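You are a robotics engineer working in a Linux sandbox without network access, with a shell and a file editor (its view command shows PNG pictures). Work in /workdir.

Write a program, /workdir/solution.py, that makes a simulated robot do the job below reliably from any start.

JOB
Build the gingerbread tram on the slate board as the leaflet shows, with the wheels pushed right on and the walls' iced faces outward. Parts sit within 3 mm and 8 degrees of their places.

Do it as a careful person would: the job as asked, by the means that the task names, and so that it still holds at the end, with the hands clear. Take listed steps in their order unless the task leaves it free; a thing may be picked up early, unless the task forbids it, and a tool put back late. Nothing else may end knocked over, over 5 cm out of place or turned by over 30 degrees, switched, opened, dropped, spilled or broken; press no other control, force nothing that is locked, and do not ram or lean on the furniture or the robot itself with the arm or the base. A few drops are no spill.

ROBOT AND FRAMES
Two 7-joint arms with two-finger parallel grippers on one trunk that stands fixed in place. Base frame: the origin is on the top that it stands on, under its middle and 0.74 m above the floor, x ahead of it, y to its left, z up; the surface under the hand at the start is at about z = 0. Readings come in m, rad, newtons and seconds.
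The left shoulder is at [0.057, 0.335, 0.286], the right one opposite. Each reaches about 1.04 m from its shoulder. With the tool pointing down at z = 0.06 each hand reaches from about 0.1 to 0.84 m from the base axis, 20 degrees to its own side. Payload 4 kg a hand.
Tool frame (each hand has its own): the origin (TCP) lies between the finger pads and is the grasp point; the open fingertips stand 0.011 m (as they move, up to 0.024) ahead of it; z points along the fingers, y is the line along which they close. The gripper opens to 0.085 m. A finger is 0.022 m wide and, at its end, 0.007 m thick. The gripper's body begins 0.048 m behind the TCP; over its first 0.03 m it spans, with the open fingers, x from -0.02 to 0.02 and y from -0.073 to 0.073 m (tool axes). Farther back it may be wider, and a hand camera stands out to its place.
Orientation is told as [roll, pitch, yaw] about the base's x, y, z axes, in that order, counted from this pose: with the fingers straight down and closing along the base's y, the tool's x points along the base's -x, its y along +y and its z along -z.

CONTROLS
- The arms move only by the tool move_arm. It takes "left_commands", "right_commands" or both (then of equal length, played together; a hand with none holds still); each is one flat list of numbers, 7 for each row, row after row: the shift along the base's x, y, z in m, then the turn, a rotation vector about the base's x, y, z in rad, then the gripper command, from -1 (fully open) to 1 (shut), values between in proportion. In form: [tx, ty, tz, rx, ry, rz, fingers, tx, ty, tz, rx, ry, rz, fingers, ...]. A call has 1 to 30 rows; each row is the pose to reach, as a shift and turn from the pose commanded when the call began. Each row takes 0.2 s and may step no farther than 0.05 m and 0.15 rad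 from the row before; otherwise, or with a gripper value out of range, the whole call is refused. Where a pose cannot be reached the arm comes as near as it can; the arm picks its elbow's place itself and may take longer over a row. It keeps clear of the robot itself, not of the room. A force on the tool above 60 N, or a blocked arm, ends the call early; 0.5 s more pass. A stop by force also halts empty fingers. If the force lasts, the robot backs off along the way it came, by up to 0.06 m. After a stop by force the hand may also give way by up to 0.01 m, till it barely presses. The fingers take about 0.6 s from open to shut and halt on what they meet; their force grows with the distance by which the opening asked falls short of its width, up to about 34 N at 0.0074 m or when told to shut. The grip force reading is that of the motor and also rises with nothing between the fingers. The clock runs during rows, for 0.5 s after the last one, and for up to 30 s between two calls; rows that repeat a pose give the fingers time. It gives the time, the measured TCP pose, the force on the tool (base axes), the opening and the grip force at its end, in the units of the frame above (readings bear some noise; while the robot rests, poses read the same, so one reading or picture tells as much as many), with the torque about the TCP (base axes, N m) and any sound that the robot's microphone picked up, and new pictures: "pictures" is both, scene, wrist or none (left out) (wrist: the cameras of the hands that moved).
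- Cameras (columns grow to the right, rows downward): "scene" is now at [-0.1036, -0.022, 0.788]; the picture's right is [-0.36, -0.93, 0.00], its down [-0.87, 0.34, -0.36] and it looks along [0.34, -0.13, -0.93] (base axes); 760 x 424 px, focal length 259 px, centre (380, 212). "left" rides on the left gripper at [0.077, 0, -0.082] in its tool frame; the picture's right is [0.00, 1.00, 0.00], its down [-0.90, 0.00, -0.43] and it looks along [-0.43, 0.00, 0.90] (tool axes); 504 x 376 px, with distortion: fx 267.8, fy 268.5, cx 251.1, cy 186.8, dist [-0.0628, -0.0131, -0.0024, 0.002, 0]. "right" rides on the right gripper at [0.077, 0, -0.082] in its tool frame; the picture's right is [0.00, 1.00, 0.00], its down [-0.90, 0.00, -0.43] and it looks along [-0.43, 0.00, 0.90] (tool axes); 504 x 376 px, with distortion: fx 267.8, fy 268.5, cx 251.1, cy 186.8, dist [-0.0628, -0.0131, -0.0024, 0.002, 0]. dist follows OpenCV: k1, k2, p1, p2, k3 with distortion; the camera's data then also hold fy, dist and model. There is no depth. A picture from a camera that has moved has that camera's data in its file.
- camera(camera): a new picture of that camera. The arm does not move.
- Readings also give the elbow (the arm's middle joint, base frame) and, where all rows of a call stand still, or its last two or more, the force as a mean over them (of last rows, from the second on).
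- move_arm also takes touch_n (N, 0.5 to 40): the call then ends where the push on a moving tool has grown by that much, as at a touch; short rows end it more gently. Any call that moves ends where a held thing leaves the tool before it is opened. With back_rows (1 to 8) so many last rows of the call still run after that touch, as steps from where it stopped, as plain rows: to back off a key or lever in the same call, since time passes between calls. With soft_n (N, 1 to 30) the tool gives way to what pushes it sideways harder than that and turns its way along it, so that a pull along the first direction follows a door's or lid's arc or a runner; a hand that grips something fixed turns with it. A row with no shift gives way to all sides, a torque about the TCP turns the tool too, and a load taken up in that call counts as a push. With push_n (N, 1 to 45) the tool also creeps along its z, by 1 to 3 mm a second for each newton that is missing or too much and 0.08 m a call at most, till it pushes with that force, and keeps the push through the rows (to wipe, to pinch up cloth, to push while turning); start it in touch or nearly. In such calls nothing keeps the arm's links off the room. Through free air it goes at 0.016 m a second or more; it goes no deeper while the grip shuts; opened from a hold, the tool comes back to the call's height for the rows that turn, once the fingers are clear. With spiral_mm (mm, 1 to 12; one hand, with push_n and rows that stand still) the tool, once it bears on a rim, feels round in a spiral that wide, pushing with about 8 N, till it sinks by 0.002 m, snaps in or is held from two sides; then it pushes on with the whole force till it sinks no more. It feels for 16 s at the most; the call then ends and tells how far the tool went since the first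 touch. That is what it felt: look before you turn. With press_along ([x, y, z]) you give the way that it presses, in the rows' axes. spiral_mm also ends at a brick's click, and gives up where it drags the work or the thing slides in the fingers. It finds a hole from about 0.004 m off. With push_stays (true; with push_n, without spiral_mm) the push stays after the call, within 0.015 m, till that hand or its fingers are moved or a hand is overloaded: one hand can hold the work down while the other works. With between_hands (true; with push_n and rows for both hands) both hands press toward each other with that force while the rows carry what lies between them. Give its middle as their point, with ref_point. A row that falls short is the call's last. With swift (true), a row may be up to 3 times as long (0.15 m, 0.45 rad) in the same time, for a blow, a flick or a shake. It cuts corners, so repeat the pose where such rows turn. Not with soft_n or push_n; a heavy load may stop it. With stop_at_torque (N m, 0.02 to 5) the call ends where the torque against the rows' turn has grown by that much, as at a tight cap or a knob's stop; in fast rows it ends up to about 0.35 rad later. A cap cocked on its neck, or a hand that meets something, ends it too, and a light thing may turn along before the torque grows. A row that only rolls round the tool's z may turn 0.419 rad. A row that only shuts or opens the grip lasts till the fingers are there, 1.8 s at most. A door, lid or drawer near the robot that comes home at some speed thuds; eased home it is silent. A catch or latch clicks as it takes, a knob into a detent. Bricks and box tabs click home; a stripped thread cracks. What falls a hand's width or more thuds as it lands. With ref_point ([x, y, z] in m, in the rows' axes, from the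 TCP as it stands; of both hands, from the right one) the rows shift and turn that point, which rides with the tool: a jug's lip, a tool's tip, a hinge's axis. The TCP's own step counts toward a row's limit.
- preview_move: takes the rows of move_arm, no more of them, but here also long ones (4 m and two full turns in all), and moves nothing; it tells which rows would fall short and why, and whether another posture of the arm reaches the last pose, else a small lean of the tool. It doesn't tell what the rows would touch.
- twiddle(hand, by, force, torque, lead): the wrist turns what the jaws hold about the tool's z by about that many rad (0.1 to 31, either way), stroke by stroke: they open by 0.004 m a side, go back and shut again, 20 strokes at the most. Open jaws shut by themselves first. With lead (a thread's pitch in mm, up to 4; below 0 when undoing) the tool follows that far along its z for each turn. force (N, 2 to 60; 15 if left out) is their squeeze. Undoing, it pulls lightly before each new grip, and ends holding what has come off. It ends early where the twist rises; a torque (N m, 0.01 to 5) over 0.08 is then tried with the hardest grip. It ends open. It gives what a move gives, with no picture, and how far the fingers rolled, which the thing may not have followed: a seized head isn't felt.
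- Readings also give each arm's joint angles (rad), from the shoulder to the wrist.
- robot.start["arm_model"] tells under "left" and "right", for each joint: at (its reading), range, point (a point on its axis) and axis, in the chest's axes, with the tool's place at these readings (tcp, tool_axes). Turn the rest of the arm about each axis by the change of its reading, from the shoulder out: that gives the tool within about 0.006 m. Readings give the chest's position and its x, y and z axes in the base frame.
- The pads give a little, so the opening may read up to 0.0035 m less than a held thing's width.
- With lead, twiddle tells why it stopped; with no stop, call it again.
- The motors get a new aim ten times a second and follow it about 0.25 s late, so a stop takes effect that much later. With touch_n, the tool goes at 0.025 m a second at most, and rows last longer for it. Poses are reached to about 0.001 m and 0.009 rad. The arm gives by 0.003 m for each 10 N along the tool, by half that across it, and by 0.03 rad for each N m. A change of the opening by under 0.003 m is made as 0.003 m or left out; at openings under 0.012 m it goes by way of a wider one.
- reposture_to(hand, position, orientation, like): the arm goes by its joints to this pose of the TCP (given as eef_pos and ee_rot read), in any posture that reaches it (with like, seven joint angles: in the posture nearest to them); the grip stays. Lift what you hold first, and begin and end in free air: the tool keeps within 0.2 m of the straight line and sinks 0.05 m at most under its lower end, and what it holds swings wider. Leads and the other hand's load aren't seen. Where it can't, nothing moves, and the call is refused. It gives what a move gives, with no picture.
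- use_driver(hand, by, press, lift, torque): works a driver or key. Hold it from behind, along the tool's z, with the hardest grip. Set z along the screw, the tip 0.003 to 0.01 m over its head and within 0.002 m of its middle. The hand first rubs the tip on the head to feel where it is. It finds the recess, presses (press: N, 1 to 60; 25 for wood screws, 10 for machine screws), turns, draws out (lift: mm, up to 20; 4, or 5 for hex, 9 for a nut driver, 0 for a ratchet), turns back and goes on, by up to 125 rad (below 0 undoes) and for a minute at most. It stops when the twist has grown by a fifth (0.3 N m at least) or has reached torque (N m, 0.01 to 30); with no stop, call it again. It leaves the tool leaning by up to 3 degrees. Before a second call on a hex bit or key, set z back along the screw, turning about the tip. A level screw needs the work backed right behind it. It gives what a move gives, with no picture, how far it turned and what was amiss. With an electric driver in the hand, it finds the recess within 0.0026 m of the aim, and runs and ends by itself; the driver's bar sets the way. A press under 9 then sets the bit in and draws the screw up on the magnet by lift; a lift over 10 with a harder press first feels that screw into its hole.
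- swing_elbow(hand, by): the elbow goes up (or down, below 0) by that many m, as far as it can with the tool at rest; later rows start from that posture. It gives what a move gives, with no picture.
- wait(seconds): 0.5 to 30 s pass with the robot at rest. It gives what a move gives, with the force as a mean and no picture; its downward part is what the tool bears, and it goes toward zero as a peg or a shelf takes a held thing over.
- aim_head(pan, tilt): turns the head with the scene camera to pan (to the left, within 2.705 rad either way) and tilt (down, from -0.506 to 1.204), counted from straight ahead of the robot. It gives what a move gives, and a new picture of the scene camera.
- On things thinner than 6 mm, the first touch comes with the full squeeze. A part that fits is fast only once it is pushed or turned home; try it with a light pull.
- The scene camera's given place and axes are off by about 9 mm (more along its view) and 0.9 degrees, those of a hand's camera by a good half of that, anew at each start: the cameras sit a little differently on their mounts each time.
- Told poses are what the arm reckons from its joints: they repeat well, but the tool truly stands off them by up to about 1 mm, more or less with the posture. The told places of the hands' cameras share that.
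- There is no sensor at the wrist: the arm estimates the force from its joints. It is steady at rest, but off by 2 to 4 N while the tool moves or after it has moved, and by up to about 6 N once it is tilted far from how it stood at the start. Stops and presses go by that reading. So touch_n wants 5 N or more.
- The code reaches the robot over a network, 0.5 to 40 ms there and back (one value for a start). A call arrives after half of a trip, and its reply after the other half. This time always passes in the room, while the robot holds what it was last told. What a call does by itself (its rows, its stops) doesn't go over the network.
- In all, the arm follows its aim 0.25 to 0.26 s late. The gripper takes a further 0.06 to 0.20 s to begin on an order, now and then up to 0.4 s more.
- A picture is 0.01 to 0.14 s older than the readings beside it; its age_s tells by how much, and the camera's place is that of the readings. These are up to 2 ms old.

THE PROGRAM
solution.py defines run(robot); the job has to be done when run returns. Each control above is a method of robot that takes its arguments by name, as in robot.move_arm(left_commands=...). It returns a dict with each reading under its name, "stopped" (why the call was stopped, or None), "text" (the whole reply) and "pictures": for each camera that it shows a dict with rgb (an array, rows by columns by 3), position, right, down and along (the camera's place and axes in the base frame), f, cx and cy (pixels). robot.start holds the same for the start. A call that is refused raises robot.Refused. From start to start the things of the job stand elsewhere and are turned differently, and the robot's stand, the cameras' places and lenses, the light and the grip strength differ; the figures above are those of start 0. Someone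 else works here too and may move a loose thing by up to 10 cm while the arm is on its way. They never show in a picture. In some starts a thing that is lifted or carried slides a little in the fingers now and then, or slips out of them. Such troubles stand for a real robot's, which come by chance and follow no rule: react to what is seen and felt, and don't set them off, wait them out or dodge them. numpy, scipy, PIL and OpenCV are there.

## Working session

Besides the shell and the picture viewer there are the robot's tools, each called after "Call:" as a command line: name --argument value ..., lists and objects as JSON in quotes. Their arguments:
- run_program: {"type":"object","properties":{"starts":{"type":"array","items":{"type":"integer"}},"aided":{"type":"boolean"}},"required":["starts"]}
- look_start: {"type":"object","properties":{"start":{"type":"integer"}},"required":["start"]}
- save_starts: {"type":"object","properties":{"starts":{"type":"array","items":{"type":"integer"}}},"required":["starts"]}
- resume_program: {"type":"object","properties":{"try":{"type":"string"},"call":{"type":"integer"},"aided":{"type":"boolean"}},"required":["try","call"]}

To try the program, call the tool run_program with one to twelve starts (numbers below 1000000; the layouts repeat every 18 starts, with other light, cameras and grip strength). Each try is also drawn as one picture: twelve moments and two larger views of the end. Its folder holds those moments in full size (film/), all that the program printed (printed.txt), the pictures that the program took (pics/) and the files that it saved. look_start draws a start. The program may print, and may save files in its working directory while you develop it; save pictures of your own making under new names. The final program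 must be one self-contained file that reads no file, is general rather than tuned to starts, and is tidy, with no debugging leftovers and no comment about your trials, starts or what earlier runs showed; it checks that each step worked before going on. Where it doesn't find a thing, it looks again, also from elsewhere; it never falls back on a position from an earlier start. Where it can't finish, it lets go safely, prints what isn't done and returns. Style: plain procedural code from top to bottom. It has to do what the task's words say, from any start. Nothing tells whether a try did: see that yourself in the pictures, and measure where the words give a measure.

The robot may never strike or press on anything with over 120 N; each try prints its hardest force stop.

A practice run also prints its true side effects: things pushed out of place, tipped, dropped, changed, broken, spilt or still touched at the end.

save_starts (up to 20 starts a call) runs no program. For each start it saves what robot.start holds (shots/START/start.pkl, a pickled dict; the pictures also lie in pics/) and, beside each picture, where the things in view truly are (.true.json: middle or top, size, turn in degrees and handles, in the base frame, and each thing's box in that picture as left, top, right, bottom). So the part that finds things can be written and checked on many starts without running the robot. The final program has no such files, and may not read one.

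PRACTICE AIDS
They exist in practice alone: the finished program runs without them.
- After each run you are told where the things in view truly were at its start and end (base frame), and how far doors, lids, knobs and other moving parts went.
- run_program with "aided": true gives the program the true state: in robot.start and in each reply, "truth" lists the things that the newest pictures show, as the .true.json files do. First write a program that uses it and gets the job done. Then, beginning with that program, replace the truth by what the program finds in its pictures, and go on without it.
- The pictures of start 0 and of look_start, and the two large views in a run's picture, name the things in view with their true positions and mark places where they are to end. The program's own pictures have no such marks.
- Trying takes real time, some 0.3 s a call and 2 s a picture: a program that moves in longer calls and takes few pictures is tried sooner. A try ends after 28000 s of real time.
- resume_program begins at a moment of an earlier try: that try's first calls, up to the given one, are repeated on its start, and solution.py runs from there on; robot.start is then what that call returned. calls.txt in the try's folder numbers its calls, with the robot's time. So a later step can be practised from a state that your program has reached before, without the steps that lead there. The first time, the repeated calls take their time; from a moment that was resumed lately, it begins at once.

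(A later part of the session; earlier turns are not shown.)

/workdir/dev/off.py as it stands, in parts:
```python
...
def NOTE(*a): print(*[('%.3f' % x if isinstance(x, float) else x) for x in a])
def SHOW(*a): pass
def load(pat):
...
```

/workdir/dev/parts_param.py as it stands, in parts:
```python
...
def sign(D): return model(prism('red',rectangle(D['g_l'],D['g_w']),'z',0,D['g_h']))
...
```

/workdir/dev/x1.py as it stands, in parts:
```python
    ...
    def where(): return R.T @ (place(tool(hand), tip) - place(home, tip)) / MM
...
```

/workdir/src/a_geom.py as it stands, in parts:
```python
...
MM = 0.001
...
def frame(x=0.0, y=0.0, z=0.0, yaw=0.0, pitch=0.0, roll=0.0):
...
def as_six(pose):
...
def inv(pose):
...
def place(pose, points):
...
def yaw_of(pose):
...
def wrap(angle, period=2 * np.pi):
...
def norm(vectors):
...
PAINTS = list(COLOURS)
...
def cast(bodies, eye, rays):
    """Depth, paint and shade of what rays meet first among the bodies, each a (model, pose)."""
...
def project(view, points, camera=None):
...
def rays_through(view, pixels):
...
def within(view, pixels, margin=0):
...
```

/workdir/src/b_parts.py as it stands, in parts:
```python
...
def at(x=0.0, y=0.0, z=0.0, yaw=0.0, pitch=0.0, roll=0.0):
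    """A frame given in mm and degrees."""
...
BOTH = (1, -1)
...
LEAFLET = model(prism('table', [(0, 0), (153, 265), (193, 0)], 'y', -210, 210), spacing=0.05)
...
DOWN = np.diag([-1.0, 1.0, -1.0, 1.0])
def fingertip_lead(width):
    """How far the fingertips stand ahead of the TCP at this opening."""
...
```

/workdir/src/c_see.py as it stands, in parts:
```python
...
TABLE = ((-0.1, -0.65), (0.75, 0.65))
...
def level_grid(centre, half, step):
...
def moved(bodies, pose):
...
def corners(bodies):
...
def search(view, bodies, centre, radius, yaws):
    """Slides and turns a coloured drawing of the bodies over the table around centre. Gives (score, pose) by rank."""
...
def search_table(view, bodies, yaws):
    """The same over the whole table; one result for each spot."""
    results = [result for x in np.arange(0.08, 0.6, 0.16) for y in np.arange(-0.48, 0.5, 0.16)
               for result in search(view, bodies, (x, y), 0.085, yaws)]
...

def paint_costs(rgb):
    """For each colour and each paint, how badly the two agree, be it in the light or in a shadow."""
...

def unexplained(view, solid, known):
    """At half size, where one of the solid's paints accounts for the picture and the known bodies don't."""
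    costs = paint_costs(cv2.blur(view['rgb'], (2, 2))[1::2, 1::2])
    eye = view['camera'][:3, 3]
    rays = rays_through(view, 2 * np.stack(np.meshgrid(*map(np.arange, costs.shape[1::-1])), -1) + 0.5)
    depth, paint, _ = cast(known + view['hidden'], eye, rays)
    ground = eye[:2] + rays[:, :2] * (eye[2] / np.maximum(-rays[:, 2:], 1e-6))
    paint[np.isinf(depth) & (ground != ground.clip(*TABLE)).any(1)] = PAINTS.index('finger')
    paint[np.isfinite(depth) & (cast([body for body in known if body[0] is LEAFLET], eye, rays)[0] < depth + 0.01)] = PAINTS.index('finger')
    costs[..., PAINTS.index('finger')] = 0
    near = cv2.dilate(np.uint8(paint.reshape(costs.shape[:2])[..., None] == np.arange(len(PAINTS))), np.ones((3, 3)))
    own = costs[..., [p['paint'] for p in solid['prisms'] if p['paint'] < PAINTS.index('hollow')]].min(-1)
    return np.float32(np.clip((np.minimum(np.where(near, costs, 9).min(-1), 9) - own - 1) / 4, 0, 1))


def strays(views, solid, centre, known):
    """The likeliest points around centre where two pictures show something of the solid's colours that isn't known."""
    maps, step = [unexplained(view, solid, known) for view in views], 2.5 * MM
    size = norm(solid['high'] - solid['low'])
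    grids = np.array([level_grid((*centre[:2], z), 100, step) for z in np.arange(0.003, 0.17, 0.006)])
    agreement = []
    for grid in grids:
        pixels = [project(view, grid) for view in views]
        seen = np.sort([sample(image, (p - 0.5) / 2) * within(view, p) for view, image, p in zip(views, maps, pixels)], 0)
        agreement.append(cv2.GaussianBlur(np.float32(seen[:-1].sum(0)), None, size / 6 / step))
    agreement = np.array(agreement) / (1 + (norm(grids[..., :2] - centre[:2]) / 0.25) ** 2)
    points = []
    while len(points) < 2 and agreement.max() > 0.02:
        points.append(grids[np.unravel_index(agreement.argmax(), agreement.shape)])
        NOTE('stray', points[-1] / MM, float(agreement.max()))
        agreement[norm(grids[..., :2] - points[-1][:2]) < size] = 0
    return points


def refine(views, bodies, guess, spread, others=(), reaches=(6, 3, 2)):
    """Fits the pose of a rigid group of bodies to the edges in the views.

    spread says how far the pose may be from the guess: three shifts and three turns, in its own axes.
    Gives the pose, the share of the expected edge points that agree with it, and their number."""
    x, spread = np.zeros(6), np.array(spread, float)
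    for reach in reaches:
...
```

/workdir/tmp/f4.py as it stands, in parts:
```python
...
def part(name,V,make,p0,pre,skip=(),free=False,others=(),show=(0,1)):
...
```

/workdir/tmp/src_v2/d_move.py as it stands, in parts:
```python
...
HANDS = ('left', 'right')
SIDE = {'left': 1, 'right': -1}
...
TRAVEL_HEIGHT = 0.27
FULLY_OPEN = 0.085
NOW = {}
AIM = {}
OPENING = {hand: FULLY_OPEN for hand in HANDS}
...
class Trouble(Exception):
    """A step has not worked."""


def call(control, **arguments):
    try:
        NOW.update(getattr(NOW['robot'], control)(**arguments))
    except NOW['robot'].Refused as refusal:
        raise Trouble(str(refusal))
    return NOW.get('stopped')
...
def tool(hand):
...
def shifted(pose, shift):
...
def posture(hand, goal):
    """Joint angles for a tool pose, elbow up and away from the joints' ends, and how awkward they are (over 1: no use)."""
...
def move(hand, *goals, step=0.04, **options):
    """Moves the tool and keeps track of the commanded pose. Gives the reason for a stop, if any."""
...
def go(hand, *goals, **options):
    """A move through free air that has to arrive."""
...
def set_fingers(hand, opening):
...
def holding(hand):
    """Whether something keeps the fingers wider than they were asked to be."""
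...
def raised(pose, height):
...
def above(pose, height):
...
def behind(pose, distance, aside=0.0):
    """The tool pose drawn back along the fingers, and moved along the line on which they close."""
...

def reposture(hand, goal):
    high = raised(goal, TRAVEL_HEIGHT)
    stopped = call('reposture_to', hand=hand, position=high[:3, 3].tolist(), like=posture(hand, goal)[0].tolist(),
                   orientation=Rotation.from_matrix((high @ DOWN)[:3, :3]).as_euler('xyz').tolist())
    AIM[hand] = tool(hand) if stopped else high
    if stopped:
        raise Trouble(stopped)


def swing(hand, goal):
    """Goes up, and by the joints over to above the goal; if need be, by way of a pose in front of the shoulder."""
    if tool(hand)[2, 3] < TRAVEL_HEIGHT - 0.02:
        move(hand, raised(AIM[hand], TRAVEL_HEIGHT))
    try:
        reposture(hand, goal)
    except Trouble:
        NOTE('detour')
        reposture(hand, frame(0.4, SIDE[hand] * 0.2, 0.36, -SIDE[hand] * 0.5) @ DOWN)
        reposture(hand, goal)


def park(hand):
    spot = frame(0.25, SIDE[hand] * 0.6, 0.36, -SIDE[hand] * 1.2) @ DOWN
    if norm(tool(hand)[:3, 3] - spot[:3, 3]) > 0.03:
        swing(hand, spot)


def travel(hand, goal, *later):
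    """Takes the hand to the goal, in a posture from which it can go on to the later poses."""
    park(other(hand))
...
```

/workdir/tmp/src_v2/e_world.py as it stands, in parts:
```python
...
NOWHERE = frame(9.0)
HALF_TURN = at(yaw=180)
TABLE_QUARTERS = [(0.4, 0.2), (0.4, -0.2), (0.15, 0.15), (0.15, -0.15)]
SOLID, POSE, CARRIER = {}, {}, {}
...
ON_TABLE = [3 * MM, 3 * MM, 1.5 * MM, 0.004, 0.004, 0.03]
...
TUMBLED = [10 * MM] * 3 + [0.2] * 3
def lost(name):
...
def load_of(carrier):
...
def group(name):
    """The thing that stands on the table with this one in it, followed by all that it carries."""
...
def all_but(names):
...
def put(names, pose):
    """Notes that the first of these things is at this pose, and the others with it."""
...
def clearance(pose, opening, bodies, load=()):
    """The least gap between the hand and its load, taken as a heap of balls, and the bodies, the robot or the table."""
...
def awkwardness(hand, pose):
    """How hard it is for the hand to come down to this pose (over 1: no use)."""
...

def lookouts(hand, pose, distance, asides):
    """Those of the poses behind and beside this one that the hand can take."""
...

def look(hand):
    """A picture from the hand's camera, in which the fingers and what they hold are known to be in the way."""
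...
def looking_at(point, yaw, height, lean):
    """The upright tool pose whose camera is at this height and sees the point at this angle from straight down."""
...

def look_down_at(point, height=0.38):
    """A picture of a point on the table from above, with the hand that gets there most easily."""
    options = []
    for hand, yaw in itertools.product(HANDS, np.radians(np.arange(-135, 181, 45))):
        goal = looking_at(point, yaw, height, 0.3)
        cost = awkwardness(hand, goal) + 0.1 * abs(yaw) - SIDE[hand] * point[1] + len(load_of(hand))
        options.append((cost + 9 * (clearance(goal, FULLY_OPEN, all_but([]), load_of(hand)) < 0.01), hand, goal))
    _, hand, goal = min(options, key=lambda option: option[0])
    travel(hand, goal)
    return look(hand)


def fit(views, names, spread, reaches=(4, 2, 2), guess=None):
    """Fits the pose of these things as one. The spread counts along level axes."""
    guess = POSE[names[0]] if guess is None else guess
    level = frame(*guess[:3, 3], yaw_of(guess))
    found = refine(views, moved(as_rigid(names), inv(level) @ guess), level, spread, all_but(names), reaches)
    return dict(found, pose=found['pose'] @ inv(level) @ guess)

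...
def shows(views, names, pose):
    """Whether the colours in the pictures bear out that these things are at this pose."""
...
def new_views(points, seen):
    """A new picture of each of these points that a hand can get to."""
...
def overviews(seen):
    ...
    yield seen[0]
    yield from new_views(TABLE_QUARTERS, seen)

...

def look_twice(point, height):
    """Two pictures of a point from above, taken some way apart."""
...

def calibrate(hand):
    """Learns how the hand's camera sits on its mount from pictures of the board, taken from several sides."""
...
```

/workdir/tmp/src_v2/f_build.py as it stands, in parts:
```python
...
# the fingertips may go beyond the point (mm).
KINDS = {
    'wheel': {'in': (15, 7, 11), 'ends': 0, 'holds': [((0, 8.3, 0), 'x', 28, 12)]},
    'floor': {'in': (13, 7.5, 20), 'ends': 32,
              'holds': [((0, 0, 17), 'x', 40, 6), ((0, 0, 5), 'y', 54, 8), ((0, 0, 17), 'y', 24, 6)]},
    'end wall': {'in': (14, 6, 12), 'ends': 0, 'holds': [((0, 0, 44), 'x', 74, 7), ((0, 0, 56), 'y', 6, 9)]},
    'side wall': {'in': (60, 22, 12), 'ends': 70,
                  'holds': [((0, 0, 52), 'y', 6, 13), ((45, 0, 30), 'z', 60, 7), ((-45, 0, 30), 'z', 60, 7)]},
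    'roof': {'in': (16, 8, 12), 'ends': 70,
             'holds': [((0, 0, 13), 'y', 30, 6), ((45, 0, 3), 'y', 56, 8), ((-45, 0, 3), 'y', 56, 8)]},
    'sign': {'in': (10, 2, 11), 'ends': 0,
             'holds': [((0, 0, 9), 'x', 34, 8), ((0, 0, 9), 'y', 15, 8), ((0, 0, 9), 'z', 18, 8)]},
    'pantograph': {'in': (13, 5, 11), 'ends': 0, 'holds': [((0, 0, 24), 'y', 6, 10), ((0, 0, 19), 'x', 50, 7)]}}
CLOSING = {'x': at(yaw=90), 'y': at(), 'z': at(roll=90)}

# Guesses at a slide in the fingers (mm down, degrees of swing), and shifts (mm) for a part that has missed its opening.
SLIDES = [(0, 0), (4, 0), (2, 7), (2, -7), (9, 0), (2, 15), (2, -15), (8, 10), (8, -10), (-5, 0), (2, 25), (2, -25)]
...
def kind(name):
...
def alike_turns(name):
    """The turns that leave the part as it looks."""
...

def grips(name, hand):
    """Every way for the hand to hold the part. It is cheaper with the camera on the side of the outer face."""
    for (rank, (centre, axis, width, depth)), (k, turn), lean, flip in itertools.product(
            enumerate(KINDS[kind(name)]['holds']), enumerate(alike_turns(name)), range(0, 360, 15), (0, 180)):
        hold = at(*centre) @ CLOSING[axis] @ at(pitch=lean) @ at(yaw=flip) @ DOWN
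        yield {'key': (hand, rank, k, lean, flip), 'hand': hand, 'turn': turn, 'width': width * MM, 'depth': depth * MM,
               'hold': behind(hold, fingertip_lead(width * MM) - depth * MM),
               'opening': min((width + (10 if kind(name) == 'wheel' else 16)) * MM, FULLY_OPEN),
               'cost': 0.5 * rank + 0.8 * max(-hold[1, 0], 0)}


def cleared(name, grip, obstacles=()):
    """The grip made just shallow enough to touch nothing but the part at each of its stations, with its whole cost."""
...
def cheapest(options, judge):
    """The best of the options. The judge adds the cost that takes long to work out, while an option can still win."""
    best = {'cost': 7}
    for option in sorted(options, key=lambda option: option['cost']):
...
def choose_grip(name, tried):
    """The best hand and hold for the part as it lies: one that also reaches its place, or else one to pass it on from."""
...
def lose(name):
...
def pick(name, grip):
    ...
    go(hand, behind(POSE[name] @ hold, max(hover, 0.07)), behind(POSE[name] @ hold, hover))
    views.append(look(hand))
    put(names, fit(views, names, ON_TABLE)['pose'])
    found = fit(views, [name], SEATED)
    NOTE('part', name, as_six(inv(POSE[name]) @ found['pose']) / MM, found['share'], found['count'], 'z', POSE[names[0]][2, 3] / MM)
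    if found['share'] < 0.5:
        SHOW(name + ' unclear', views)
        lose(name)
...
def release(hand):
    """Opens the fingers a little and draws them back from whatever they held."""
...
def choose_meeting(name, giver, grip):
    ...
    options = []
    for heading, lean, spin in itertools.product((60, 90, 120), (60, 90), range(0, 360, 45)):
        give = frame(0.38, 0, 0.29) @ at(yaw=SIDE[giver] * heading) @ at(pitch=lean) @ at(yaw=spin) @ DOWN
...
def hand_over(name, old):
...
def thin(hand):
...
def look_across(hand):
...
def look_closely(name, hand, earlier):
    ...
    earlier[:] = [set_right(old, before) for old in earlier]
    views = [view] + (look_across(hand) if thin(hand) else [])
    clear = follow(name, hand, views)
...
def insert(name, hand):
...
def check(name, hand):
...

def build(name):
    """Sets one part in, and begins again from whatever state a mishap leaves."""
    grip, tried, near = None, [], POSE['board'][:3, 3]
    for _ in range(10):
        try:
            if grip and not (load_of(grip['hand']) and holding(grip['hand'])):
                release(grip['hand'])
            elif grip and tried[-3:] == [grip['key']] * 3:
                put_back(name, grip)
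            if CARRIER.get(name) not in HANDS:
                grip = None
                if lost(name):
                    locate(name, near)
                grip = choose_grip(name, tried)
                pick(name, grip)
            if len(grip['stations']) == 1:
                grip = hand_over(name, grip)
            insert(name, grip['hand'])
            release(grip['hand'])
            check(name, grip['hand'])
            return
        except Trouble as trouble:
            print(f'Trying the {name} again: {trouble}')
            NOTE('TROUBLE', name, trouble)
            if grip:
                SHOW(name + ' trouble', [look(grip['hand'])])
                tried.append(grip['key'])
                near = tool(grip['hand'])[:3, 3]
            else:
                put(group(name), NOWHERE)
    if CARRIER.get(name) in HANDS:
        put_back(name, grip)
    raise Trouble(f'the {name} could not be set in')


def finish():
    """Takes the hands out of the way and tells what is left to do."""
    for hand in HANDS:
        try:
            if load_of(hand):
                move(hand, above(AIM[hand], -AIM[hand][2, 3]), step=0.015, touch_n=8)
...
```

```bash
cd /workdir && for s in 13 9 14; do echo == $s; grep -E "TROUBLE|SLID|short|fallen|detour" runs/030_start$s/log.txt | cut -c1-170 | head -42; done; grep CHECK runs/030_start*/log.txt | awk '{print $0}' | cut -c1-150 | sed 's/runs.030_//; s/.log.txt//' | head -30
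```

```text
== 13
[207 464/354] TROUBLE floor the floor is not as expected
[222 487/381] fallen floor [ 225.3 -348.9    3. ] [(0.96, 784), (0.96, 784), (0.96, 783), (0.96, 776), (0.96, 775), (0.96, 775), (0.99, 431), (0.99, 431)] [  223.95  -348
[239 540/413] SLID floor [-1.07  0.54  2.86 -1.28 10.77  1.35] 0.690 347 0.598 1
[243 545/419] SLID floor [ 0.12  0.26  0.06 -0.6  -4.46 -0.46] 0.674 324 0.581 1
[254 562/434] SLID floor [-0.21  0.18  0.19 -0.68 -2.06 -1.2 ] 0.625 338 0.573 1
[267 583/450] SLID floor [ 0.24 -0.3   0.    0.06 -4.86  1.9 ] 0.660 353 0.612 1
[289 617/479] short [ -1.44   1.67   0.31 -15.27 -16.94   7.78]
[309 648/509] SLID floor [-0.98 -0.12 -0.43  1.94  7.77 -1.89] 0.562 254 0.447 1
[311 654/512] TROUBLE floor the floor does not go in
[330 678/538] SLID floor [ 2.    0.35  0.3  -1.24 -3.14  0.42] 0.660 365 0.565 1
[333 683/546] SLID floor [ 0.38 -0.16 -0.15  0.25  6.75 -0.18] 0.559 264 0.461 1
[346 704/565] SLID floor [ 2.31 -0.23  0.05  0.76 17.35  0.13] 0.612 341 0.547 1
[353 714/574] SLID floor [-2.69  0.13 -0.38  0.21 -3.36 -1.27] 0.605 309 0.475 1
[372 742/601] SLID floor [ 2.27 -0.14  0.39  1.13 -1.43 -1.87] 0.641 355 0.580 1
[375 748/611] SLID floor [-2.84  0.41 -0.14 -5.62 33.7   6.24] 0.587 317 0.538 1
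[385 763/624] SLID floor [ 2.36 -0.03  0.45  0.9  14.85 -3.77] 0.630 349 0.576 1
[392 773/630] SLID floor [ -2.7   -0.15  -0.4   -1.03 -13.44   1.47] 0.641 322 0.511 1
[393 775/632] TROUBLE floor the floor does not go in
[443 847/726] SLID floor [ 2.9   0.35  0.05 -0.73 31.74  1.24] 0.613 344 0.564 1
[445 853/729] short [-1.86  0.74 -0.13 -2.64  3.84 -3.19]
[447 854/733] SLID floor [-3.45 -0.25 -0.24  2.84 -7.37 -1.93] 0.539 282 0.495 1
[453 862/740] SLID floor [ 3.46  0.21  0.06  1.07  2.59 -3.69] 0.653 369 0.556 1
[456 868/747] SLID floor [-4.67 -0.09 -0.7  -1.71 42.34  2.88] 0.568 296 0.456 1
[470 893/766] TROUBLE floor the floor does not go in
[473 894/768] detour
[475 909/780] TROUBLE floor it found no way there; nothing moved
[477 909/781] detour
[479 910/782] TROUBLE floor it found no way there; nothing moved
[481 910/783] detour
[483 911/784] TROUBLE floor it found no way there; nothing moved
[485 911/785] detour
[487 912/785] TROUBLE floor it found no way there; nothing moved
[489 912/786] detour
[491 912/787] TROUBLE floor it found no way there; nothing moved
[493 912/788] detour
[495 913/788] TROUBLE floor it found no way there; nothing moved
[497 913/789] detour
== 9
[231 538/394] SLID end wall 1 [-1.09  0.49  6.29 -0.32 13.28  2.16] 0.909 487 0.325 1
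[371 818/591] SLID roof [-1.21 -0.1   1.27  1.   23.27 -0.23] 0.904 497 0.843 1
[399 862/654] SLID roof [  2.16  -0.11  -0.96  -1.95 -66.18   0.09] 0.920 470 0.849 1
[416 887/691] SLID roof [-0.56 -0.14 -0.71 -4.97 75.93  1.5 ] 0.937 488 0.741 1
[420 893/705] short [-0.61  1.2   1.53  2.73 -2.68  2.93]
[438 921/749] TROUBLE roof the roof does not go in
[469 969/796] TROUBLE sign 1 the fingers have met something on their way to the sign 1
[555 1114/948] TROUBLE pantograph stopped in row 4 (left hand): the held thing left the tool; the commanded pose is now the measured one
[571 1160/983] fallen pantograph [370.9  11.1  57. ] [(1.0, 3), (0.29, 7), (1.0, 1), (0.0, 0), (0.0, 0), (0.0, 0), (0.0, 0), (0.0, 0)] [ 378.58  -13.76   58.68 1966.98 15
[578 1192/1007] fallen pantograph [308.4 -86.4 135. ] [(0.57, 42), (0.64, 30), (0.39, 30), (0.4, 29), (0.43, 16), (0.58, 11), (0.37, 16), (0.44, 7)] [ 300.93  -63.05  139
[590 1235/1037] fallen pantograph [375.    7.5  57. ] [(0.39, 12), (0.29, 11), (0.24, 13), (0.23, 13), (0.18, 9), (0.33, 1), (0.0, 0), (0.0, 0)] [  385.22    27.61    55.
[598 1267/1056] fallen pantograph [305.  137.5   9. ] [(0.5, 49), (0.49, 47), (0.56, 35), (0.44, 34), (0.49, 27), (0.46, 26), (0.37, 30), (0.8, 4)] [  300.68   132.35    
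[611 1312/1086] fallen pantograph [ 300. -110.   75.] [(0.51, 18), (0.42, 17), (0.3, 21), (0.41, 14), (0.37, 15), (0.34, 14), (0.57, 8), (0.5, 9)] [ 299.41 -101.35   51.6
[619 1338/1104] fallen pantograph [ 495. -240.   21.] [(1.0, 47), (1.0, 44), (1.0, 43), (1.0, 40), (0.95, 39), (0.33, 63), (0.32, 58), (0.32, 40)] [  500.62  -213.82    1
[619 1338/1104] TROUBLE pantograph there is no way to take hold of it
[632 1386/1133] fallen pantograph [373.4   8.6  51. ] [(1.0, 3), (0.4, 2), (0.0, 0), (0.0, 0), (0.0, 0), (0.0, 0), (0.0, 0), (0.0, 0)] [ 381.33  -17.21   52.87 1910.54 15
[639 1415/1152] fallen pantograph [298.4 -93.9 123. ] [(0.77, 62), (0.65, 31), (0.67, 26), (0.47, 27), (0.44, 27), (0.38, 31), (0.5, 22), (0.42, 25)] [  302.71   -92.76  
[651 1456/1179] fallen pantograph [332.5  22.5 123. ] [(0.53, 49), (0.45, 31), (0.26, 41), (0.38, 26), (0.29, 33), (0.29, 28), (0.21, 23), (0.37, 7)] [  367.39    -7.16  
[659 1484/1199] fallen pantograph [305. 140.   9.] [(0.44, 55), (0.41, 44), (0.38, 43), (0.39, 41), (0.5, 27), (0.32, 42), (0.32, 21), (0.64, 7)] [  302.71   141.66    28
[672 1529/1229] fallen pantograph [ 305. -110.   75.] [(0.78, 14), (0.45, 22), (0.32, 23), (0.33, 14), (0.62, 5), (0.31, 10), (0.32, 6), (0.21, 7)] [  333.82  -115.74    
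[680 1555/1246] fallen pantograph [ 527.5 -285.    21. ] [(0.96, 65), (0.96, 46), (0.94, 45), (1.0, 37), (1.0, 37), (1.0, 36), (1.0, 31), (1.0, 30)] [  531.89  -298.39   
[680 1555/1246] TROUBLE pantograph there is no way to take hold of it
[693 1604/1276] fallen pantograph [373.4  11.1  51. ] [(1.0, 12), (1.0, 5), (1.0, 5), (1.0, 5), (0.36, 13), (0.58, 7), (1.0, 2), (1.0, 1)] [  394.85   -25.97    55.84 -15
[700 1635/1295] fallen pantograph [ 295.9 -108.9   69. ] [(0.73, 19), (0.67, 18), (0.7, 14), (0.42, 20), (0.44, 15), (0.5, 11), (0.29, 12), (0.43, 6)] [  311.25  -118.54 
[713 1692/1328] fallen pantograph [387.5   7.5  45. ] [(0.29, 23), (0.33, 20), (0.29, 21), (0.32, 19), (0.29, 18), (0.22, 17), (0.26, 14), (0.19, 10)] [  397.7     19.32 
[720 1703/1339] fallen pantograph [305. 140.   9.] [(0.5, 53), (0.46, 52), (0.42, 44), (0.35, 51), (0.54, 32), (0.39, 43), (0.32, 48), (0.37, 34)] [ 303.64  140.67   20.1
[733 1748/1368] fallen pantograph [ 305. -110.   75.] [(0.65, 22), (0.46, 21), (0.34, 27), (0.39, 22), (0.39, 18), (0.31, 15), (0.32, 14), (0.34, 13)] [ 311.02 -120.32   
[741 1774/1386] fallen pantograph [ 495. -240.   21.] [(1.0, 47), (1.0, 44), (1.0, 34), (0.59, 42), (0.34, 63), (1.0, 20), (0.32, 51), (0.9, 9)] [ 506.23 -206.26   -9.46 
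[741 1774/1387] TROUBLE pantograph there is no way to take hold of it
[754 1824/1417] fallen pantograph [373.4  11.1  57. ] [(0.46, 12), (0.21, 10), (0.25, 3), (0.0, 0), (0.0, 0), (0.0, 0), (0.0, 0), (0.0, 0)] [ 396.79   39.81   58.32 1199.
[761 1855/1437] fallen pantograph [ 295.9 -108.9   69. ] [(0.85, 22), (0.53, 21), (0.61, 17), (0.65, 15), (0.55, 12), (0.62, 10), (0.44, 12), (0.41, 13)] [  345.92  -126.
[773 1897/1464] fallen pantograph [337.5  45.   45. ] [(0.76, 34), (0.92, 24), (0.62, 25), (0.94, 15), (0.72, 13), (0.49, 17), (0.77, 10), (0.69, 11)] [  318.04    35.66 
[780 1911/1477] fallen pantograph [340.  40.  45.] [(0.51, 60), (0.56, 44), (0.53, 35), (0.47, 38), (0.48, 32), (0.88, 15), (0.42, 22), (0.4, 23)] [  323.52    19.32    2
[794 1958/1507] fallen pantograph [ 305.  -112.5   69. ] [(0.56, 22), (0.56, 22), (0.43, 20), (0.39, 13), (0.35, 12), (0.58, 7), (1.0, 4), (0.29, 12)] [  297.79  -116.89 
[802 1984/1526] fallen pantograph [ 495. -240.   21.] [(0.98, 51), (1.0, 45), (1.0, 44), (1.0, 43), (0.81, 29), (0.79, 27), (0.4, 41), (0.39, 41)] [  500.43  -213.69    1
[802 1984/1526] TROUBLE pantograph there is no way to take hold of it
[815 2033/1556] fallen pantograph [378.4   8.6  45. ] [(1.0, 3), (1.0, 1), (0.0, 0), (0.0, 0), (0.0, 0), (0.0, 0), (0.0, 0), (0.0, 0)] [  396.89   -22.13    54.53 -2187.5
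[822 2063/1577] fallen pantograph [ 298.4 -108.9   75. ] [(0.59, 44), (0.68, 28), (0.57, 33), (0.58, 28), (0.44, 23), (0.57, 16), (0.43, 21), (0.49, 17)] [ 276.75 -111.87
[834 2106/1607] fallen pantograph [375.  10.  57.] [(1.0, 16), (1.0, 3), (0.75, 3), (1.0, 1), (0.0, 0), (0.0, 0), (0.0, 0), (0.0, 0)] [ 401.31   -3.53   58.56 1559.34  75
[841 2121/1622] fallen pantograph [340.  40.  45.] [(0.56, 53), (0.51, 38), (0.68, 23), (0.44, 33), (0.48, 30), (0.65, 13), (0.6, 12), (0.58, 11)] [  331.1     36.33    1
[855 2167/1654] fallen pantograph [ 305. -110.   75.] [(0.7, 64), (0.67, 37), (0.54, 27), (0.46, 16), (0.36, 14), (0.53, 9), (0.25, 14), (0.3, 10)] [  283.93  -108.31    
[863 2194/1674] fallen pantograph [ 497.5 -232.5   21. ] [(1.0, 44), (1.0, 43), (0.95, 42), (1.0, 37), (0.75, 40), (0.72, 29), (0.34, 39), (0.25, 42)] [ 507.54 -206.13   
== 14
[210 470/374] SLID floor [  0.5   -0.27   5.93   0.24 -33.1    1.13] 0.858 435 0.054 1
[268 583/436] SLID end wall 2 [-1.49  0.91  4.94  0.84 15.05 -0.03] 0.858 467 0.652 1
[306 635/476] SLID side wall 1 [ 1.34 -0.46  6.06 -3.75 12.83 -1.15] 0.855 148 0.621 2
[406 816/616] SLID sign 1 [ -1.32  -0.51  -1.28   0.73 -15.42  -0.98] 0.844 119 0.294 1
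[439 867/668] TROUBLE sign 2 stopped in row 4 (right hand): the held thing left the tool; the commanded pose is now the measured one
[455 896/704] fallen sign 2 [381.2  37.6  21. ] [(0.95, 128), (0.95, 126), (0.96, 125), (0.96, 124), (0.93, 127), (0.75, 138), (0.73, 123), (0.73, 124)] [380.56  37.54   
[481 955/758] SLID sign 2 [  4.7   -0.21  -6.64  -0.28 -43.21  -0.45] 0.618 76 0.560 1
[483 958/763] SLID sign 2 [-4.35 -0.01  6.01 -0.08 49.36 -0.2 ] 0.688 86 0.520 1
[488 965/771] SLID sign 2 [  2.27  -0.12  -2.7   -0.32 -32.86   0.06] 0.582 71 0.520 1
[490 968/774] SLID sign 2 [-2.36  0.01  2.97  0.03 34.26 -0.56] 0.677 84 0.636 1
[516 1002/828] SLID sign 2 [  3.97   0.25  -5.26  -0.44 -50.07  -0.26] 0.642 79 0.589 1
[518 1005/834] SLID sign 2 [-3.63 -0.31  5.25 -0.29 48.7   0.11] 0.718 89 0.533 1
[535 1028/868] TROUBLE sign 2 the sign 2 does not go in
[545 1037/882] SLID sign 2 [-0.07  0.12  0.36  0.19 -3.54 -0.66] 0.739 105 0.679 1
[548 1042/891] SLID sign 2 [  4.    -0.15  -5.2   -0.15 -57.37  -0.12] 0.648 79 0.587 1
[550 1045/897] SLID sign 2 [-3.66  0.09  4.84  0.1  59.86 -0.33] 0.685 85 0.492 1
[569 1071/937] SLID sign 2 [  1.9   -0.2   -2.33  -0.35 -37.45   0.23] 0.653 79 0.568 1
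[577 1081/954] SLID sign 2 [  3.1   -0.04  -4.91  -0.05 -25.35  -0.46] 0.628 76 0.545 1
[579 1084/960] SLID sign 2 [-4.28 -0.44  6.06  0.44 50.18 -0.54] 0.678 80 0.488 1
[605 1119/1006] TROUBLE sign 2 the sign 2 does not go in
[619 1135/1027] SLID sign 2 [  4.03   0.4   -5.58  -0.54 -47.02  -0.38] 0.642 79 0.581 1
[621 1138/1032] SLID sign 2 [-3.89  0.09  5.52  0.1  45.2  -0.25] 0.680 85 0.492 1
[628 1146/1041] SLID sign 2 [  4.04  -0.02  -4.9   -0.33 -40.07  -0.13] 0.615 75 0.553 1
[630 1149/1046] SLID sign 2 [-3.63 -0.33  5.23  0.48 39.39 -0.54] 0.710 88 0.508 1
[642 1166/1070] SLID sign 2 [   2.59   -0.02    7.63   -0.09 -640.95    0.38] 0.713 87 0.544 1
[644 1168/1075] SLID sign 2 [ -6.66   0.22  -4.12   0.18 611.05  -0.43] 0.755 105 0.492 1
[677 1213/1130] TROUBLE sign 2 the sign 2 does not go in
[713 1284/1189] SLID sign 2 [  -0.42   -0.07    8.59    0.8  -627.24   -1.83] 0.781 89 0.648 1
[723 1299/1204] TROUBLE sign 2 the sign 2 does not sit in its place
[739 1329/1226] fallen sign 2 [306.3 -77.5  15. ] [(0.99, 111), (0.99, 111), (0.99, 111), (0.99, 111), (0.99, 111), (0.99, 110), (0.99, 109), (0.93, 102)] [308.05 -77.98 
[782 1403/1286] detour
[787 1425/1298] TROUBLE pantograph the pantograph has slipped out of the fingers
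[802 1453/1321] fallen pantograph [287.5  29.2  87. ] [(0.79, 60), (0.79, 56), (0.81, 51), (0.74, 52), (0.74, 46), (0.68, 46), (0.52, 40), (0.48, 27)] [  269.53    63.76 
[810 1479/1338] fallen pantograph [185.  106.7   3. ] [(0.99, 222), (0.99, 222), (0.99, 222), (0.99, 222), (0.99, 221), (0.99, 221), (1.0, 220), (1.0, 220)] [  191.33   1
[824 1510/1354] SLID pantograph [ -2.4   -0.96   2.99   4.73 -12.99  -1.32] 0.752 161 0.709 1
[845 1571/1407] SLID pantograph [ -1.08   0.55  -3.58   2.96 106.06   2.96] 0.957 45 0.611 2
start10:[146 489/335] CHECK wheel 1 [  0.14  -0.14   0.01 -13.49   0.82  -5.13] 0.689 42 True
start10:[174 541/364] CHECK wheel 2 [ 0.16  0.06 -0.24 14.25 -0.42  7.35] 0.857 24 True
start10:[207 598/400] CHECK wheel 3 [ 0.03  0.16 -0.26  3.89 -0.01 -2.29] 0.529 27 True
start10:[238 641/429] CHECK wheel 4 [ 0.25  0.25 -0.2  -3.1  -0.01  9.78] 0.481 25 True
start11:[82 240/231] CHECK wheel 1 [ 0.2  -0.01 -0.7  16.05  4.54  0.66] 0.789 90 True
start11:[112 284/259] CHECK wheel 2 [ 0.02 -0.12 -0.76  3.16  1.83  0.69] 0.688 44 True
start11:[144 330/288] CHECK wheel 3 [ 0.12 -0.02 -0.12 -5.09 -0.03 -0.5 ] 0.714 45 True
start11:[177 377/318] CHECK wheel 4 [-0.05 -0.01 -0.57  9.98 -2.76  0.28] 0.710 44 True
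start11:[208 433/349] CHECK floor [ 0.07  0.01  0.43 -6.08  1.16 -0.03] 0.912 941 True
start11:[239 498/384] CHECK end wall 1 [ 0.26 -0.1  -0.85  3.8   0.56  1.12] 0.943 482 True
start11:[281 563/432] CHECK end wall 2 [-0.22  0.05 -0.73  2.31 -3.6  -0.73] 0.881 444 True
start11:[317 639/479] CHECK side wall 1 [0.58 0.46 0.17 3.38 2.09 2.85] 0.994 494 True
start11:[352 701/527] CHECK side wall 2 [ 0.01 -0.27  0.2   7.31  0.41  3.01] 0.803 449 True
start11:[387 766/584] CHECK roof [ 0.07  0.03  0.83  3.51  3.38 -0.28] 0.992 1129 True
start11:[418 819/635] CHECK sign 1 [-0.19  0.05  0.41 -3.1   1.23  5.65] 0.825 141 True
start11:[451 886/703] CHECK sign 2 [-0.35 -0.27 -0.06  2.42  1.86  5.73] 0.905 152 True
start11:[486 948/776] CHECK pantograph [ 1.15 -0.91  1.47  1.52 18.15 -1.31] 0.656 128 True
start12:[83 250/244] CHECK wheel 1 [ 0.19  0.   -0.11 10.44  0.11  6.4 ] 0.712 37 True
start12:[113 308/277] CHECK wheel 2 [-0.    0.08 -0.28  2.53  1.07  0.24] 0.623 33 True
start12:[143 357/306] CHECK wheel 3 [-0.16 -0.09 -0.63 -3.55  0.22  0.67] 0.479 23 True
start12:[173 397/330] CHECK wheel 4 [ 0.16 -0.16 -0.12 -1.79 -0.07 12.25] 0.442 23 True
start12:[207 456/359] CHECK floor [ 0.12 -0.14  0.62 -2.99  2.32 -0.46] 0.895 893 True
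start12:[237 509/389] CHECK end wall 1 [-0.39  0.18 -0.9   7.2   1.92  3.57] 0.933 390 True
start12:[268 565/422] CHECK end wall 2 [-0.25  0.05 -0.79 -0.22 -3.04  0.41] 0.946 387 True
start12:[303 628/467] CHECK side wall 1 [ 0.04 -0.19  0.4   6.5   1.49  1.04] 0.998 473 True
start12:[340 693/517] CHECK side wall 2 [ 0.38  0.87  0.45 14.03  0.53 -1.4 ] 0.792 408 True
start12:[372 749/564] CHECK roof [ 0.55 -0.05  1.5  -7.74  6.09 -1.51] 0.992 1141 True
start12:[402 790/604] CHECK sign 1 [ -0.17  -0.27   0.07  -7.56 -11.15   4.98] 0.925 149 True
start12:[455 894/702] CHECK sign 2 [ 0.4   0.35  0.18 -6.24  3.71  2.02] 0.913 147 True
start12:[502 981/796] CHECK pantograph [ 0.6  -0.64  1.32  0.47 -7.4  -3.75] 0.668 125 True
```

```bash
cd /workdir && python - <<'EOF'
import re
def sub(path, old, new):
    s=open(path).read(); assert s.count(old)==1, (path, old, s.count(old)); open(path,'w').write(s.replace(old,new))
def between(path, a, b, new):
    s=open(path).read(); i=s.index(a); j=s.index(b,i); open(path,'w').write(s[:i]+new+s[j:])

# ---- c_see
sub('src/c_see.py', "np.arange(-0.48, 0.5, 0.16)", "np.arange(-0.56, 0.6, 0.16)")
between('src/c_see.py', 'def unexplained(', 'def refine(', '''def unexplained(view, solid, known):
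    """At half size: where the solid's paints account for the picture and the known bodies don't, and those bodies' depth."""
    costs = paint_costs(cv2.blur(view['rgb'], (2, 2))[1::2, 1::2])
    eye, shape = view['camera'][:3, 3], costs.shape[:2]
    rays = rays_through(view, 2 * np.stack(np.meshgrid(*map(np.arange, shape[::-1])), -1) + 0.5)
    depth, paint, _ = cast(known + view['hidden'], eye, rays)
    ground = eye[:2] + rays[:, :2] * (eye[2] / np.maximum(-rays[:, 2:], 1e-6))
    printed = cast([body for body in known if body[0] is LEAFLET], eye, rays)[0] < depth + 0.01
    paint[np.where(np.isinf(depth), (ground != ground.clip(*TABLE)).any(1), printed)] = PAINTS.index('finger')
    costs[..., PAINTS.index('finger')] = 0
    near = cv2.dilate(np.uint8(paint.reshape(shape)[..., None] == np.arange(len(PAINTS))), np.ones((3, 3)))
    own = costs[..., [p['paint'] for p in solid['prisms'] if p['paint'] < PAINTS.index('hollow')]].min(-1)
    return np.clip((np.minimum(np.where(near, costs, 9).min(-1), 9) - own - 1) / 4, 0, 1), depth.reshape(shape)


def strays(views, solid, centre, radius, known):
    """The likeliest points around centre where the pictures agree on something of the solid's colours that isn't known.

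    Each comes with the views, ranked by how much of it they show."""
    size, step = norm(solid['high'] - solid['low']), radius / 80
    grids = np.float32([level_grid((*centre[:2], z), 80, step) for z in np.arange(0.003, 0.17, 0.006)])
    signs, sights = [], []
    for view in views:
        odd, depth = unexplained(view, solid, known)
        pixels = project(view, grids)
        inside = within(view, pixels)
        columns, rows = np.moveaxis((pixels * inside[..., None] / 2).astype(int), -1, 0)
        sights.append(inside & (place(inv(view['camera']), grids)[..., 2] < depth[rows, columns]))
        signs.append(np.float32(odd[rows, columns] * sights[-1]))
    agreement = (np.sum(signs, 0) - np.max(signs, 0)) / np.maximum(np.sum(sights, 0) - 1, 1)
    agreement = np.array([cv2.GaussianBlur(level, None, size / 6 / step) for level in agreement])
    agreement /= 1 + (norm(grids[..., :2] - centre[:2]) / radius) ** 2
    found = []
    while len(found) < 2 and agreement.max() > 0.02:
        point = grids[np.unravel_index(agreement.argmax(), agreement.shape)]
        ranks = np.argsort([-sign[norm(grids - point) < size / 2].sum() for sign in signs])
        found.append((point, [views[k] for k in ranks]))
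        NOTE('stray', point / MM, float(agreement.max()), ranks)
        agreement[norm(grids[..., :2] - point[:2]) < size] = 0
    return found


''')

# ---- d_move
sub('src/d_move.py', '''    """A step has not worked."""

''', '''    """A step has not worked."""


class Refusal(Trouble):
    """The robot has refused a call, and nothing has moved."""

''')
sub('src/d_move.py', "raise Trouble(str(refusal))", "raise Refusal(str(refusal))")
between('src/d_move.py', 'def reposture(', 'def park(', '''def reposture(hand, goal):
    """Goes by the joints over to above the goal. False if the arm finds no way."""
    high = raised(goal, TRAVEL_HEIGHT)
    yaw = yaw_of(high @ DOWN)
    lean = frame(yaw=-yaw) @ high @ DOWN
    try:
        stopped = call('reposture_to', hand=hand, position=high[:3, 3].tolist(), like=posture(hand, goal)[0].tolist(),
                       orientation=[*np.arctan2(-lean[[1, 2], [2, 0]], lean[[1, 0], [1, 0]]).tolist(), float(yaw)])
    except Refusal:
        return False
    AIM[hand] = tool(hand) if stopped else high
    if stopped:
        raise Trouble(stopped)
    return True


def swing(hand, goal):
    """Goes up and over to above the goal; if need be, by way of a pose in front of the shoulder."""
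    if tool(hand)[2, 3] < TRAVEL_HEIGHT - 0.02 and move(hand, raised(AIM[hand], TRAVEL_HEIGHT)):
        raise Trouble(NOW['stopped'])
    if not reposture(hand, goal):
        NOTE('detour')
        reposture(hand, frame(0.4, SIDE[hand] * 0.2, 0.36, -SIDE[hand] * 0.5) @ DOWN)
        if not reposture(hand, goal):
            NOTE('detour by rows')
            go(hand, raised(goal, TRAVEL_HEIGHT))


''')

# ---- e_world
sub('src/e_world.py', "TABLE_QUARTERS = [(0.4, 0.2), (0.4, -0.2), (0.15, 0.15), (0.15, -0.15)]",
    "TABLE_SPOTS = [(x, s * y) for x, y in ((0.42, 0.2), (0.15, 0.15), (0.28, 0.48)) for s in BOTH]")
sub('src/e_world.py', "new_views(TABLE_QUARTERS, seen)", "new_views(TABLE_SPOTS, seen)")
between('src/e_world.py', 'def lookouts(', 'def look(', '''def free_pose(hand, pose):
    """Whether the hand can take this pose, with room around it and its load."""
    return clearance(pose, FULLY_OPEN, all_but([]), load_of(hand)) > 0.003 and awkwardness(hand, pose) < 1


def lookouts(hand, pose, distance, asides):
    """Those of the poses behind and beside this one that the hand can take."""
    poses = [behind(pose, distance, aside) for aside in asides]
    return [p for p in poses if free_pose(hand, p)] or [behind(pose, distance)]


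''')
between('src/e_world.py', 'def look_down_at(', 'def fit(', '''def look_down_at(point, height=0.38):
    """A picture of a point on the table from above, with the hand that gets there most easily."""
    options = []
    for hand, turn in itertools.product(HANDS, np.radians(range(0, 360, 45))):
        yaw = wrap(yaw_of(POSE['board']) + turn)
        goal = looking_at(point, yaw, height, 0.3)
        cost = awkwardness(hand, goal) + 0.1 * abs(yaw) + 0.5 * abs(np.sin(turn)) - SIDE[hand] * point[1] + len(load_of(hand))
        options.append((cost + 9 * (clearance(goal, FULLY_OPEN, all_but([]), load_of(hand)) < 0.01), hand, goal))
    _, hand, goal = min(options, key=lambda option: option[0])
    if not load_of(hand):
        OPENING[hand] = FULLY_OPEN
    travel(hand, goal)
    if not load_of(hand):
        set_fingers(hand, FULLY_OPEN)
    return look(hand)


''')
between('src/e_world.py', 'def look_twice(', 'def calibrate(', '''def look_around(point, height):
    """Pictures of a point from above and from the corners around it."""
    views = [look_down_at(point, height)]
    hand = views[0]['hand']
    middle = AIM[hand]
    for ahead, aside in ((0.2, 0.4), (-0.3, 0.4), (-0.3, -0.4), (0.2, -0.4)):
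        corner = middle @ frame(ahead * height, aside * height)
        if all(free_pose(hand, shifted(corner, k * (AIM[hand] - corner)[:3, 3])) for k in (0, 0.33, 0.67)):
            go(hand, corner)
            views.append(look(hand))
    return views


def fit_fallen(views, name, point):
    """Tries the part in every attitude around this point, and fits the likeliest ones. Gives the best fit, or None."""
    solid, scene = SOLID[name], dict(views[0], hidden=views[0]['hidden'] + all_but([name]))
    size, middle, guesses = norm(solid['high'] - solid['low']), frame(*(solid['low'] + solid['high']) / 2), []
    for pitch in range(-90, 91, 30):
        for roll in np.linspace(0, 360, 1 if abs(pitch) == 90 else 8 if abs(pitch) == 60 else 12, endpoint=False):
            attitude = frame(z=point[2]) @ at(pitch=pitch, roll=roll) @ inv(middle)
            attitude = above(attitude, max(-corners([(solid, attitude)])[:, 2].min(), 0))
            best = search(scene, [(solid, attitude)], point, size / 3, np.radians(range(0, 360, 15)))[:2]
            guesses += [(score, pose @ attitude) for score, pose in best]
    fits = [fit(views[:2], [name], TUMBLED, (10, 6, 3), guess) for _, guess in sorted(guesses, key=lambda guess: -guess[0])[:30]]
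    fits = [fit(views, [name], TUMBLED, (4, 2, 2), found['pose']) for found in sorted(fits, key=merit)[-8:]]
    if not fits:
        return None
    best = max(fits, key=merit)['pose'] @ middle
    fits += [fit(views, [name], TUMBLED, (6, 3, 2), best @ turn @ inv(middle)) for turn in (HALF_TURN, at(pitch=180), at(roll=180))]
    best = max(fits, key=merit)
    NOTE('fallen', name, point / MM, [(round(f['share'], 2), f['count']) for f in fits[::-1]], as_six(best['pose'] @ middle) / MM)
    return best if best['share'] > 0.55 and best['count'] >= 30 and shows(views, [name], best['pose']) else None


def find_fallen(name, near):
    """Searches for a part that may lie anywhere and anyhow, beginning near this point."""
    for centre in [near, *TABLE_SPOTS]:
        try:
            wide = look_around(centre, 0.38)
            SHOW(name + ' wide', wide)
            for point, _ in strays(wide, SOLID[name], centre, 0.25, all_but([name])):
                close = look_around(point, point[2] + 0.25)
                SHOW(name + ' close', close)
                for closer, views in strays(close, SOLID[name], point, 0.12, all_but([name]))[:1]:
                    found = fit_fallen(views[:4], name, closer)
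                    if found:
                        POSE[name] = found['pose']
                        SHOW(name + ' fallen', views[:2])
                        return
        except Trouble as trouble:
            print(f'No picture from there: {trouble}')
    raise Trouble(f'the {name} is nowhere to be seen')


''')

# ---- f_build
between('src/f_build.py', "KINDS = {", "CLOSING =", '''KINDS = {
    'wheel': {'in': (15, 7, 11), 'ends': 0, 'holds': [((0, 0, 0), 'x', 28, 12)]},
    'floor': {'in': (13, 7.5, 14), 'ends': 32,
              'holds': [((0, 0, 5), 'y', 54, 8), ((0, 0, 17), 'y', 24, 6), *[((s * 45, 0, 5), 'y', 54, 8) for s in BOTH]]},
    'end wall': {'in': (14, 6, 12), 'ends': 0,
                 'holds': [((0, 0, 44), 'x', 74, 7), ((0, 0, 56), 'y', 6, 9), *[((s * 26, 0, 30), 'z', 60, 7) for s in BOTH]]},
    'side wall': {'in': (60, 22, 12), 'ends': 70,
                  'holds': [((0, 0, 52), 'y', 6, 13), *[((s * 45, 0, 30), 'z', 60, 7) for s in BOTH], ((0, 0, 8), 'y', 6, 13)]},
    'roof': {'in': (16, 8, 12), 'ends': 70,
             'holds': [((0, 0, 13), 'y', 30, 6), *[((s * 45, 0, 3), 'y', 56, 8) for s in BOTH]]},
    'sign': {'in': (10, 2, 11), 'ends': 0,
             'holds': [((0, 0, 9), 'x', 34, 8), ((0, 0, 9), 'y', 15, 8), ((0, 0, 9), 'z', 18, 8)]},
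    'pantograph': {'in': (13, 5, 11), 'ends': 0,
                   'holds': [((0, 0, 24), 'y', 6, 10), ((0, 0, 19), 'x', 50, 7), ((0, 0, 12.5), 'z', 51, 7)]}}
''')
between('src/f_build.py', "def grips(", "def cleared(", '''def grips(name, hand):
    """Every way for the hand to hold the part. It is cheaper with the camera on the side of the outer face."""
    for (rank, (centre, axis, width, depth)), (k, turn), lean, aside, flip in itertools.product(
            enumerate(KINDS[kind(name)]['holds']), enumerate(alike_turns(name)), range(0, 360, 15), (0, 8.3, -8.3), (0, 180)):
        hold = at(*centre) @ CLOSING[axis] @ at(pitch=lean) @ at(aside, yaw=flip) @ DOWN
        yield {'key': (hand, rank, k, lean, aside, flip), 'hand': hand, 'turn': turn, 'width': width * MM, 'depth': depth * MM,
               'hold': behind(hold, fingertip_lead(width * MM) - depth * MM),
               'opening': min((width + (10 if kind(name) == 'wheel' else 16)) * MM, FULLY_OPEN),
               'cost': 0.5 * min(rank, 2) + 0.1 * abs(aside) + 0.8 * max(-hold[1, 0], 0)}


''')
sub('src/f_build.py', "best = {'cost': 7}", "best = {'cost': 9}")
sub('src/f_build.py', "itertools.product((60, 90, 120), (60, 90), range(0, 360, 45))", "itertools.product((60, 90, 120), (55, 80), range(0, 360, 45))")
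sub('src/f_build.py', "(look_across(hand) if thin(hand) else [])", "(look_across(hand) if thin(hand) or KINDS[kind(name)]['ends'] else [])")
sub('src/f_build.py', '''    views.append(look(hand))
    put(names, fit(views, names, ON_TABLE)['pose'])
''', '''    views.append(look(hand))
    if fit(views[1:], names, ON_TABLE)['share'] < 0.4:
        SHOW(name + ' gone', views)
        raise Trouble(f'the {names[0]} has been moved')
    put(names, fit(views, names, ON_TABLE)['pose'])
''')
between('src/f_build.py', "def build(", "def finish(", '''def build(name):
    """Sets one part in, and begins again from whatever state a mishap leaves."""
    grip, tried, misses, near = None, [], 0, POSE['board'][:3, 3]
    for _ in range(12):
        try:
            if grip and not (load_of(grip['hand']) and holding(grip['hand'])):
                release(grip['hand'])
            elif grip and tried.count(grip['key']) % 2 == 0:
                put_back(name, grip)
            if CARRIER.get(name) not in HANDS:
                grip, misses = None, misses + 1
                if lost(name):
                    locate(name, near)
                near = POSE[name][:3, 3]
                grip = choose_grip(name, tried)
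                pick(name, grip)
                misses = 0
            if len(grip['stations']) == 1:
                grip = hand_over(name, grip)
            insert(name, grip['hand'])
            release(grip['hand'])
            check(name, grip['hand'])
            return
        except Trouble as trouble:
            print(f'Trying the {name} again: {trouble}')
            NOTE('TROUBLE', name, trouble)
            if grip:
                SHOW(name + ' trouble', [look(grip['hand'])])
                tried.append(grip['key'])
                near = tool(grip['hand'])[:3, 3]
            if misses and misses % 3 == 0 and CARRIER.get(name) not in HANDS:
                lose(name)
            elif not grip:
                put(group(name), NOWHERE)
    if CARRIER.get(name) in HANDS:
        put_back(name, grip)
    raise Trouble(f'the {name} could not be set in')


''')
EOF
dev/build.sh && python tmp/g1.py '030_start13/s0*survey' 2>&1 | cut -c1-170 && python - <<'EOF'
exec(open('/workdir/dev/off.py').read())
for _ in range(3):
    R=frame(0,0,0,*np.random.uniform(-1.5,1.5,3))
    yaw=yaw_of(R); lean=frame(yaw=-yaw)@R
    print([*np.arctan2(-lean[[1, 2], [2, 0]], lean[[1, 0], [1, 0]]).tolist(), float(yaw)], Rotation.from_matrix(R[:3,:3]).as_euler('xyz'))
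EOF
```

```text
1597 solution.py
grip ('right', 0, 0, 0, 8.3, 180) 1.712 2 [ 0.    8.3  16.49]
    wheel 1 tips [ 0.   8.3 -6.5] 1.7s
grip ('left', 0, 8, 0, 8.3, 180) 1.507 2 [ 0.    8.3  16.49]
    wheel 2 tips [ 0.   8.3 -6.5] 1.0s
grip ('left', 0, 8, 0, 8.3, 180) 1.433 2 [ 0.    8.3  16.49]
    wheel 3 tips [ 0.   8.3 -6.5] 1.0s
grip ('left', 0, 8, 0, 8.3, 180) 1.487 2 [ 0.    8.3  16.49]
    wheel 4 tips [ 0.   8.3 -6.5] 1.0s
grip ('right', 3, 1, 0, 0, 180) 1.393 2 [-45.     0.    20.42]
    floor tips [-45.   0.   1.] 13.9s
grip ('left', 0, 0, 0, 0, 180) 0.291 2 [ 0.    0.   51.55]
    end wall 1 tips [ 0.  0. 37.] 0.3s
grip ('left', 1, 0, 0, 0, 180) 0.589 2 [ 0.    0.   70.97]
    end wall 2 tips [ 0.  0. 47.] 0.6s
grip ('right', 0, 0, 0, 0, 0) 0.563 2 [ 0.    0.   62.97]
    side wall 1 tips [ 0.  0. 39.] 0.7s
grip ('right', 0, 0, 0, 0, 0) 0.031 2 [ 0.    0.   62.97]
    side wall 2 tips [ 0.  0. 39.] 0.4s
grip ('right', 0, 1, 0, 0, 180) 0.435 2 [ 0.    0.   29.82]
    roof tips [0. 0. 7.] 1.3s
grip ('right', 0, 0, 0, 0, 180) 0.197 2 [ 0.    0.   24.92]
    sign 1 tips [0.  0.  2.5] 1.0s
grip ('left', 0, 1, 15, 0, 180) 2.671 2 [ 0.    5.03 27.76]
    sign 2 tips [-0.   -0.78  6.1 ] 5.7s
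grip ('left', 0, 0, 0, 0, 180) 0.036 2 [ 0.    0.   37.97]
    pantograph tips [ 0.  0. 14.] 0.7s
[1.1299549990470963, -0.21516754517222902, -0.8751103008514484] [ 1.13 -0.22 -0.88]
[-0.5043786909708818, -0.5171882308412811, -0.8057085375435816] [-0.5  -0.52 -0.81]
[-0.43487518741491105, -0.7363294775743672, -0.6303263468818441] [-0.43 -0.74 -0.63]
```

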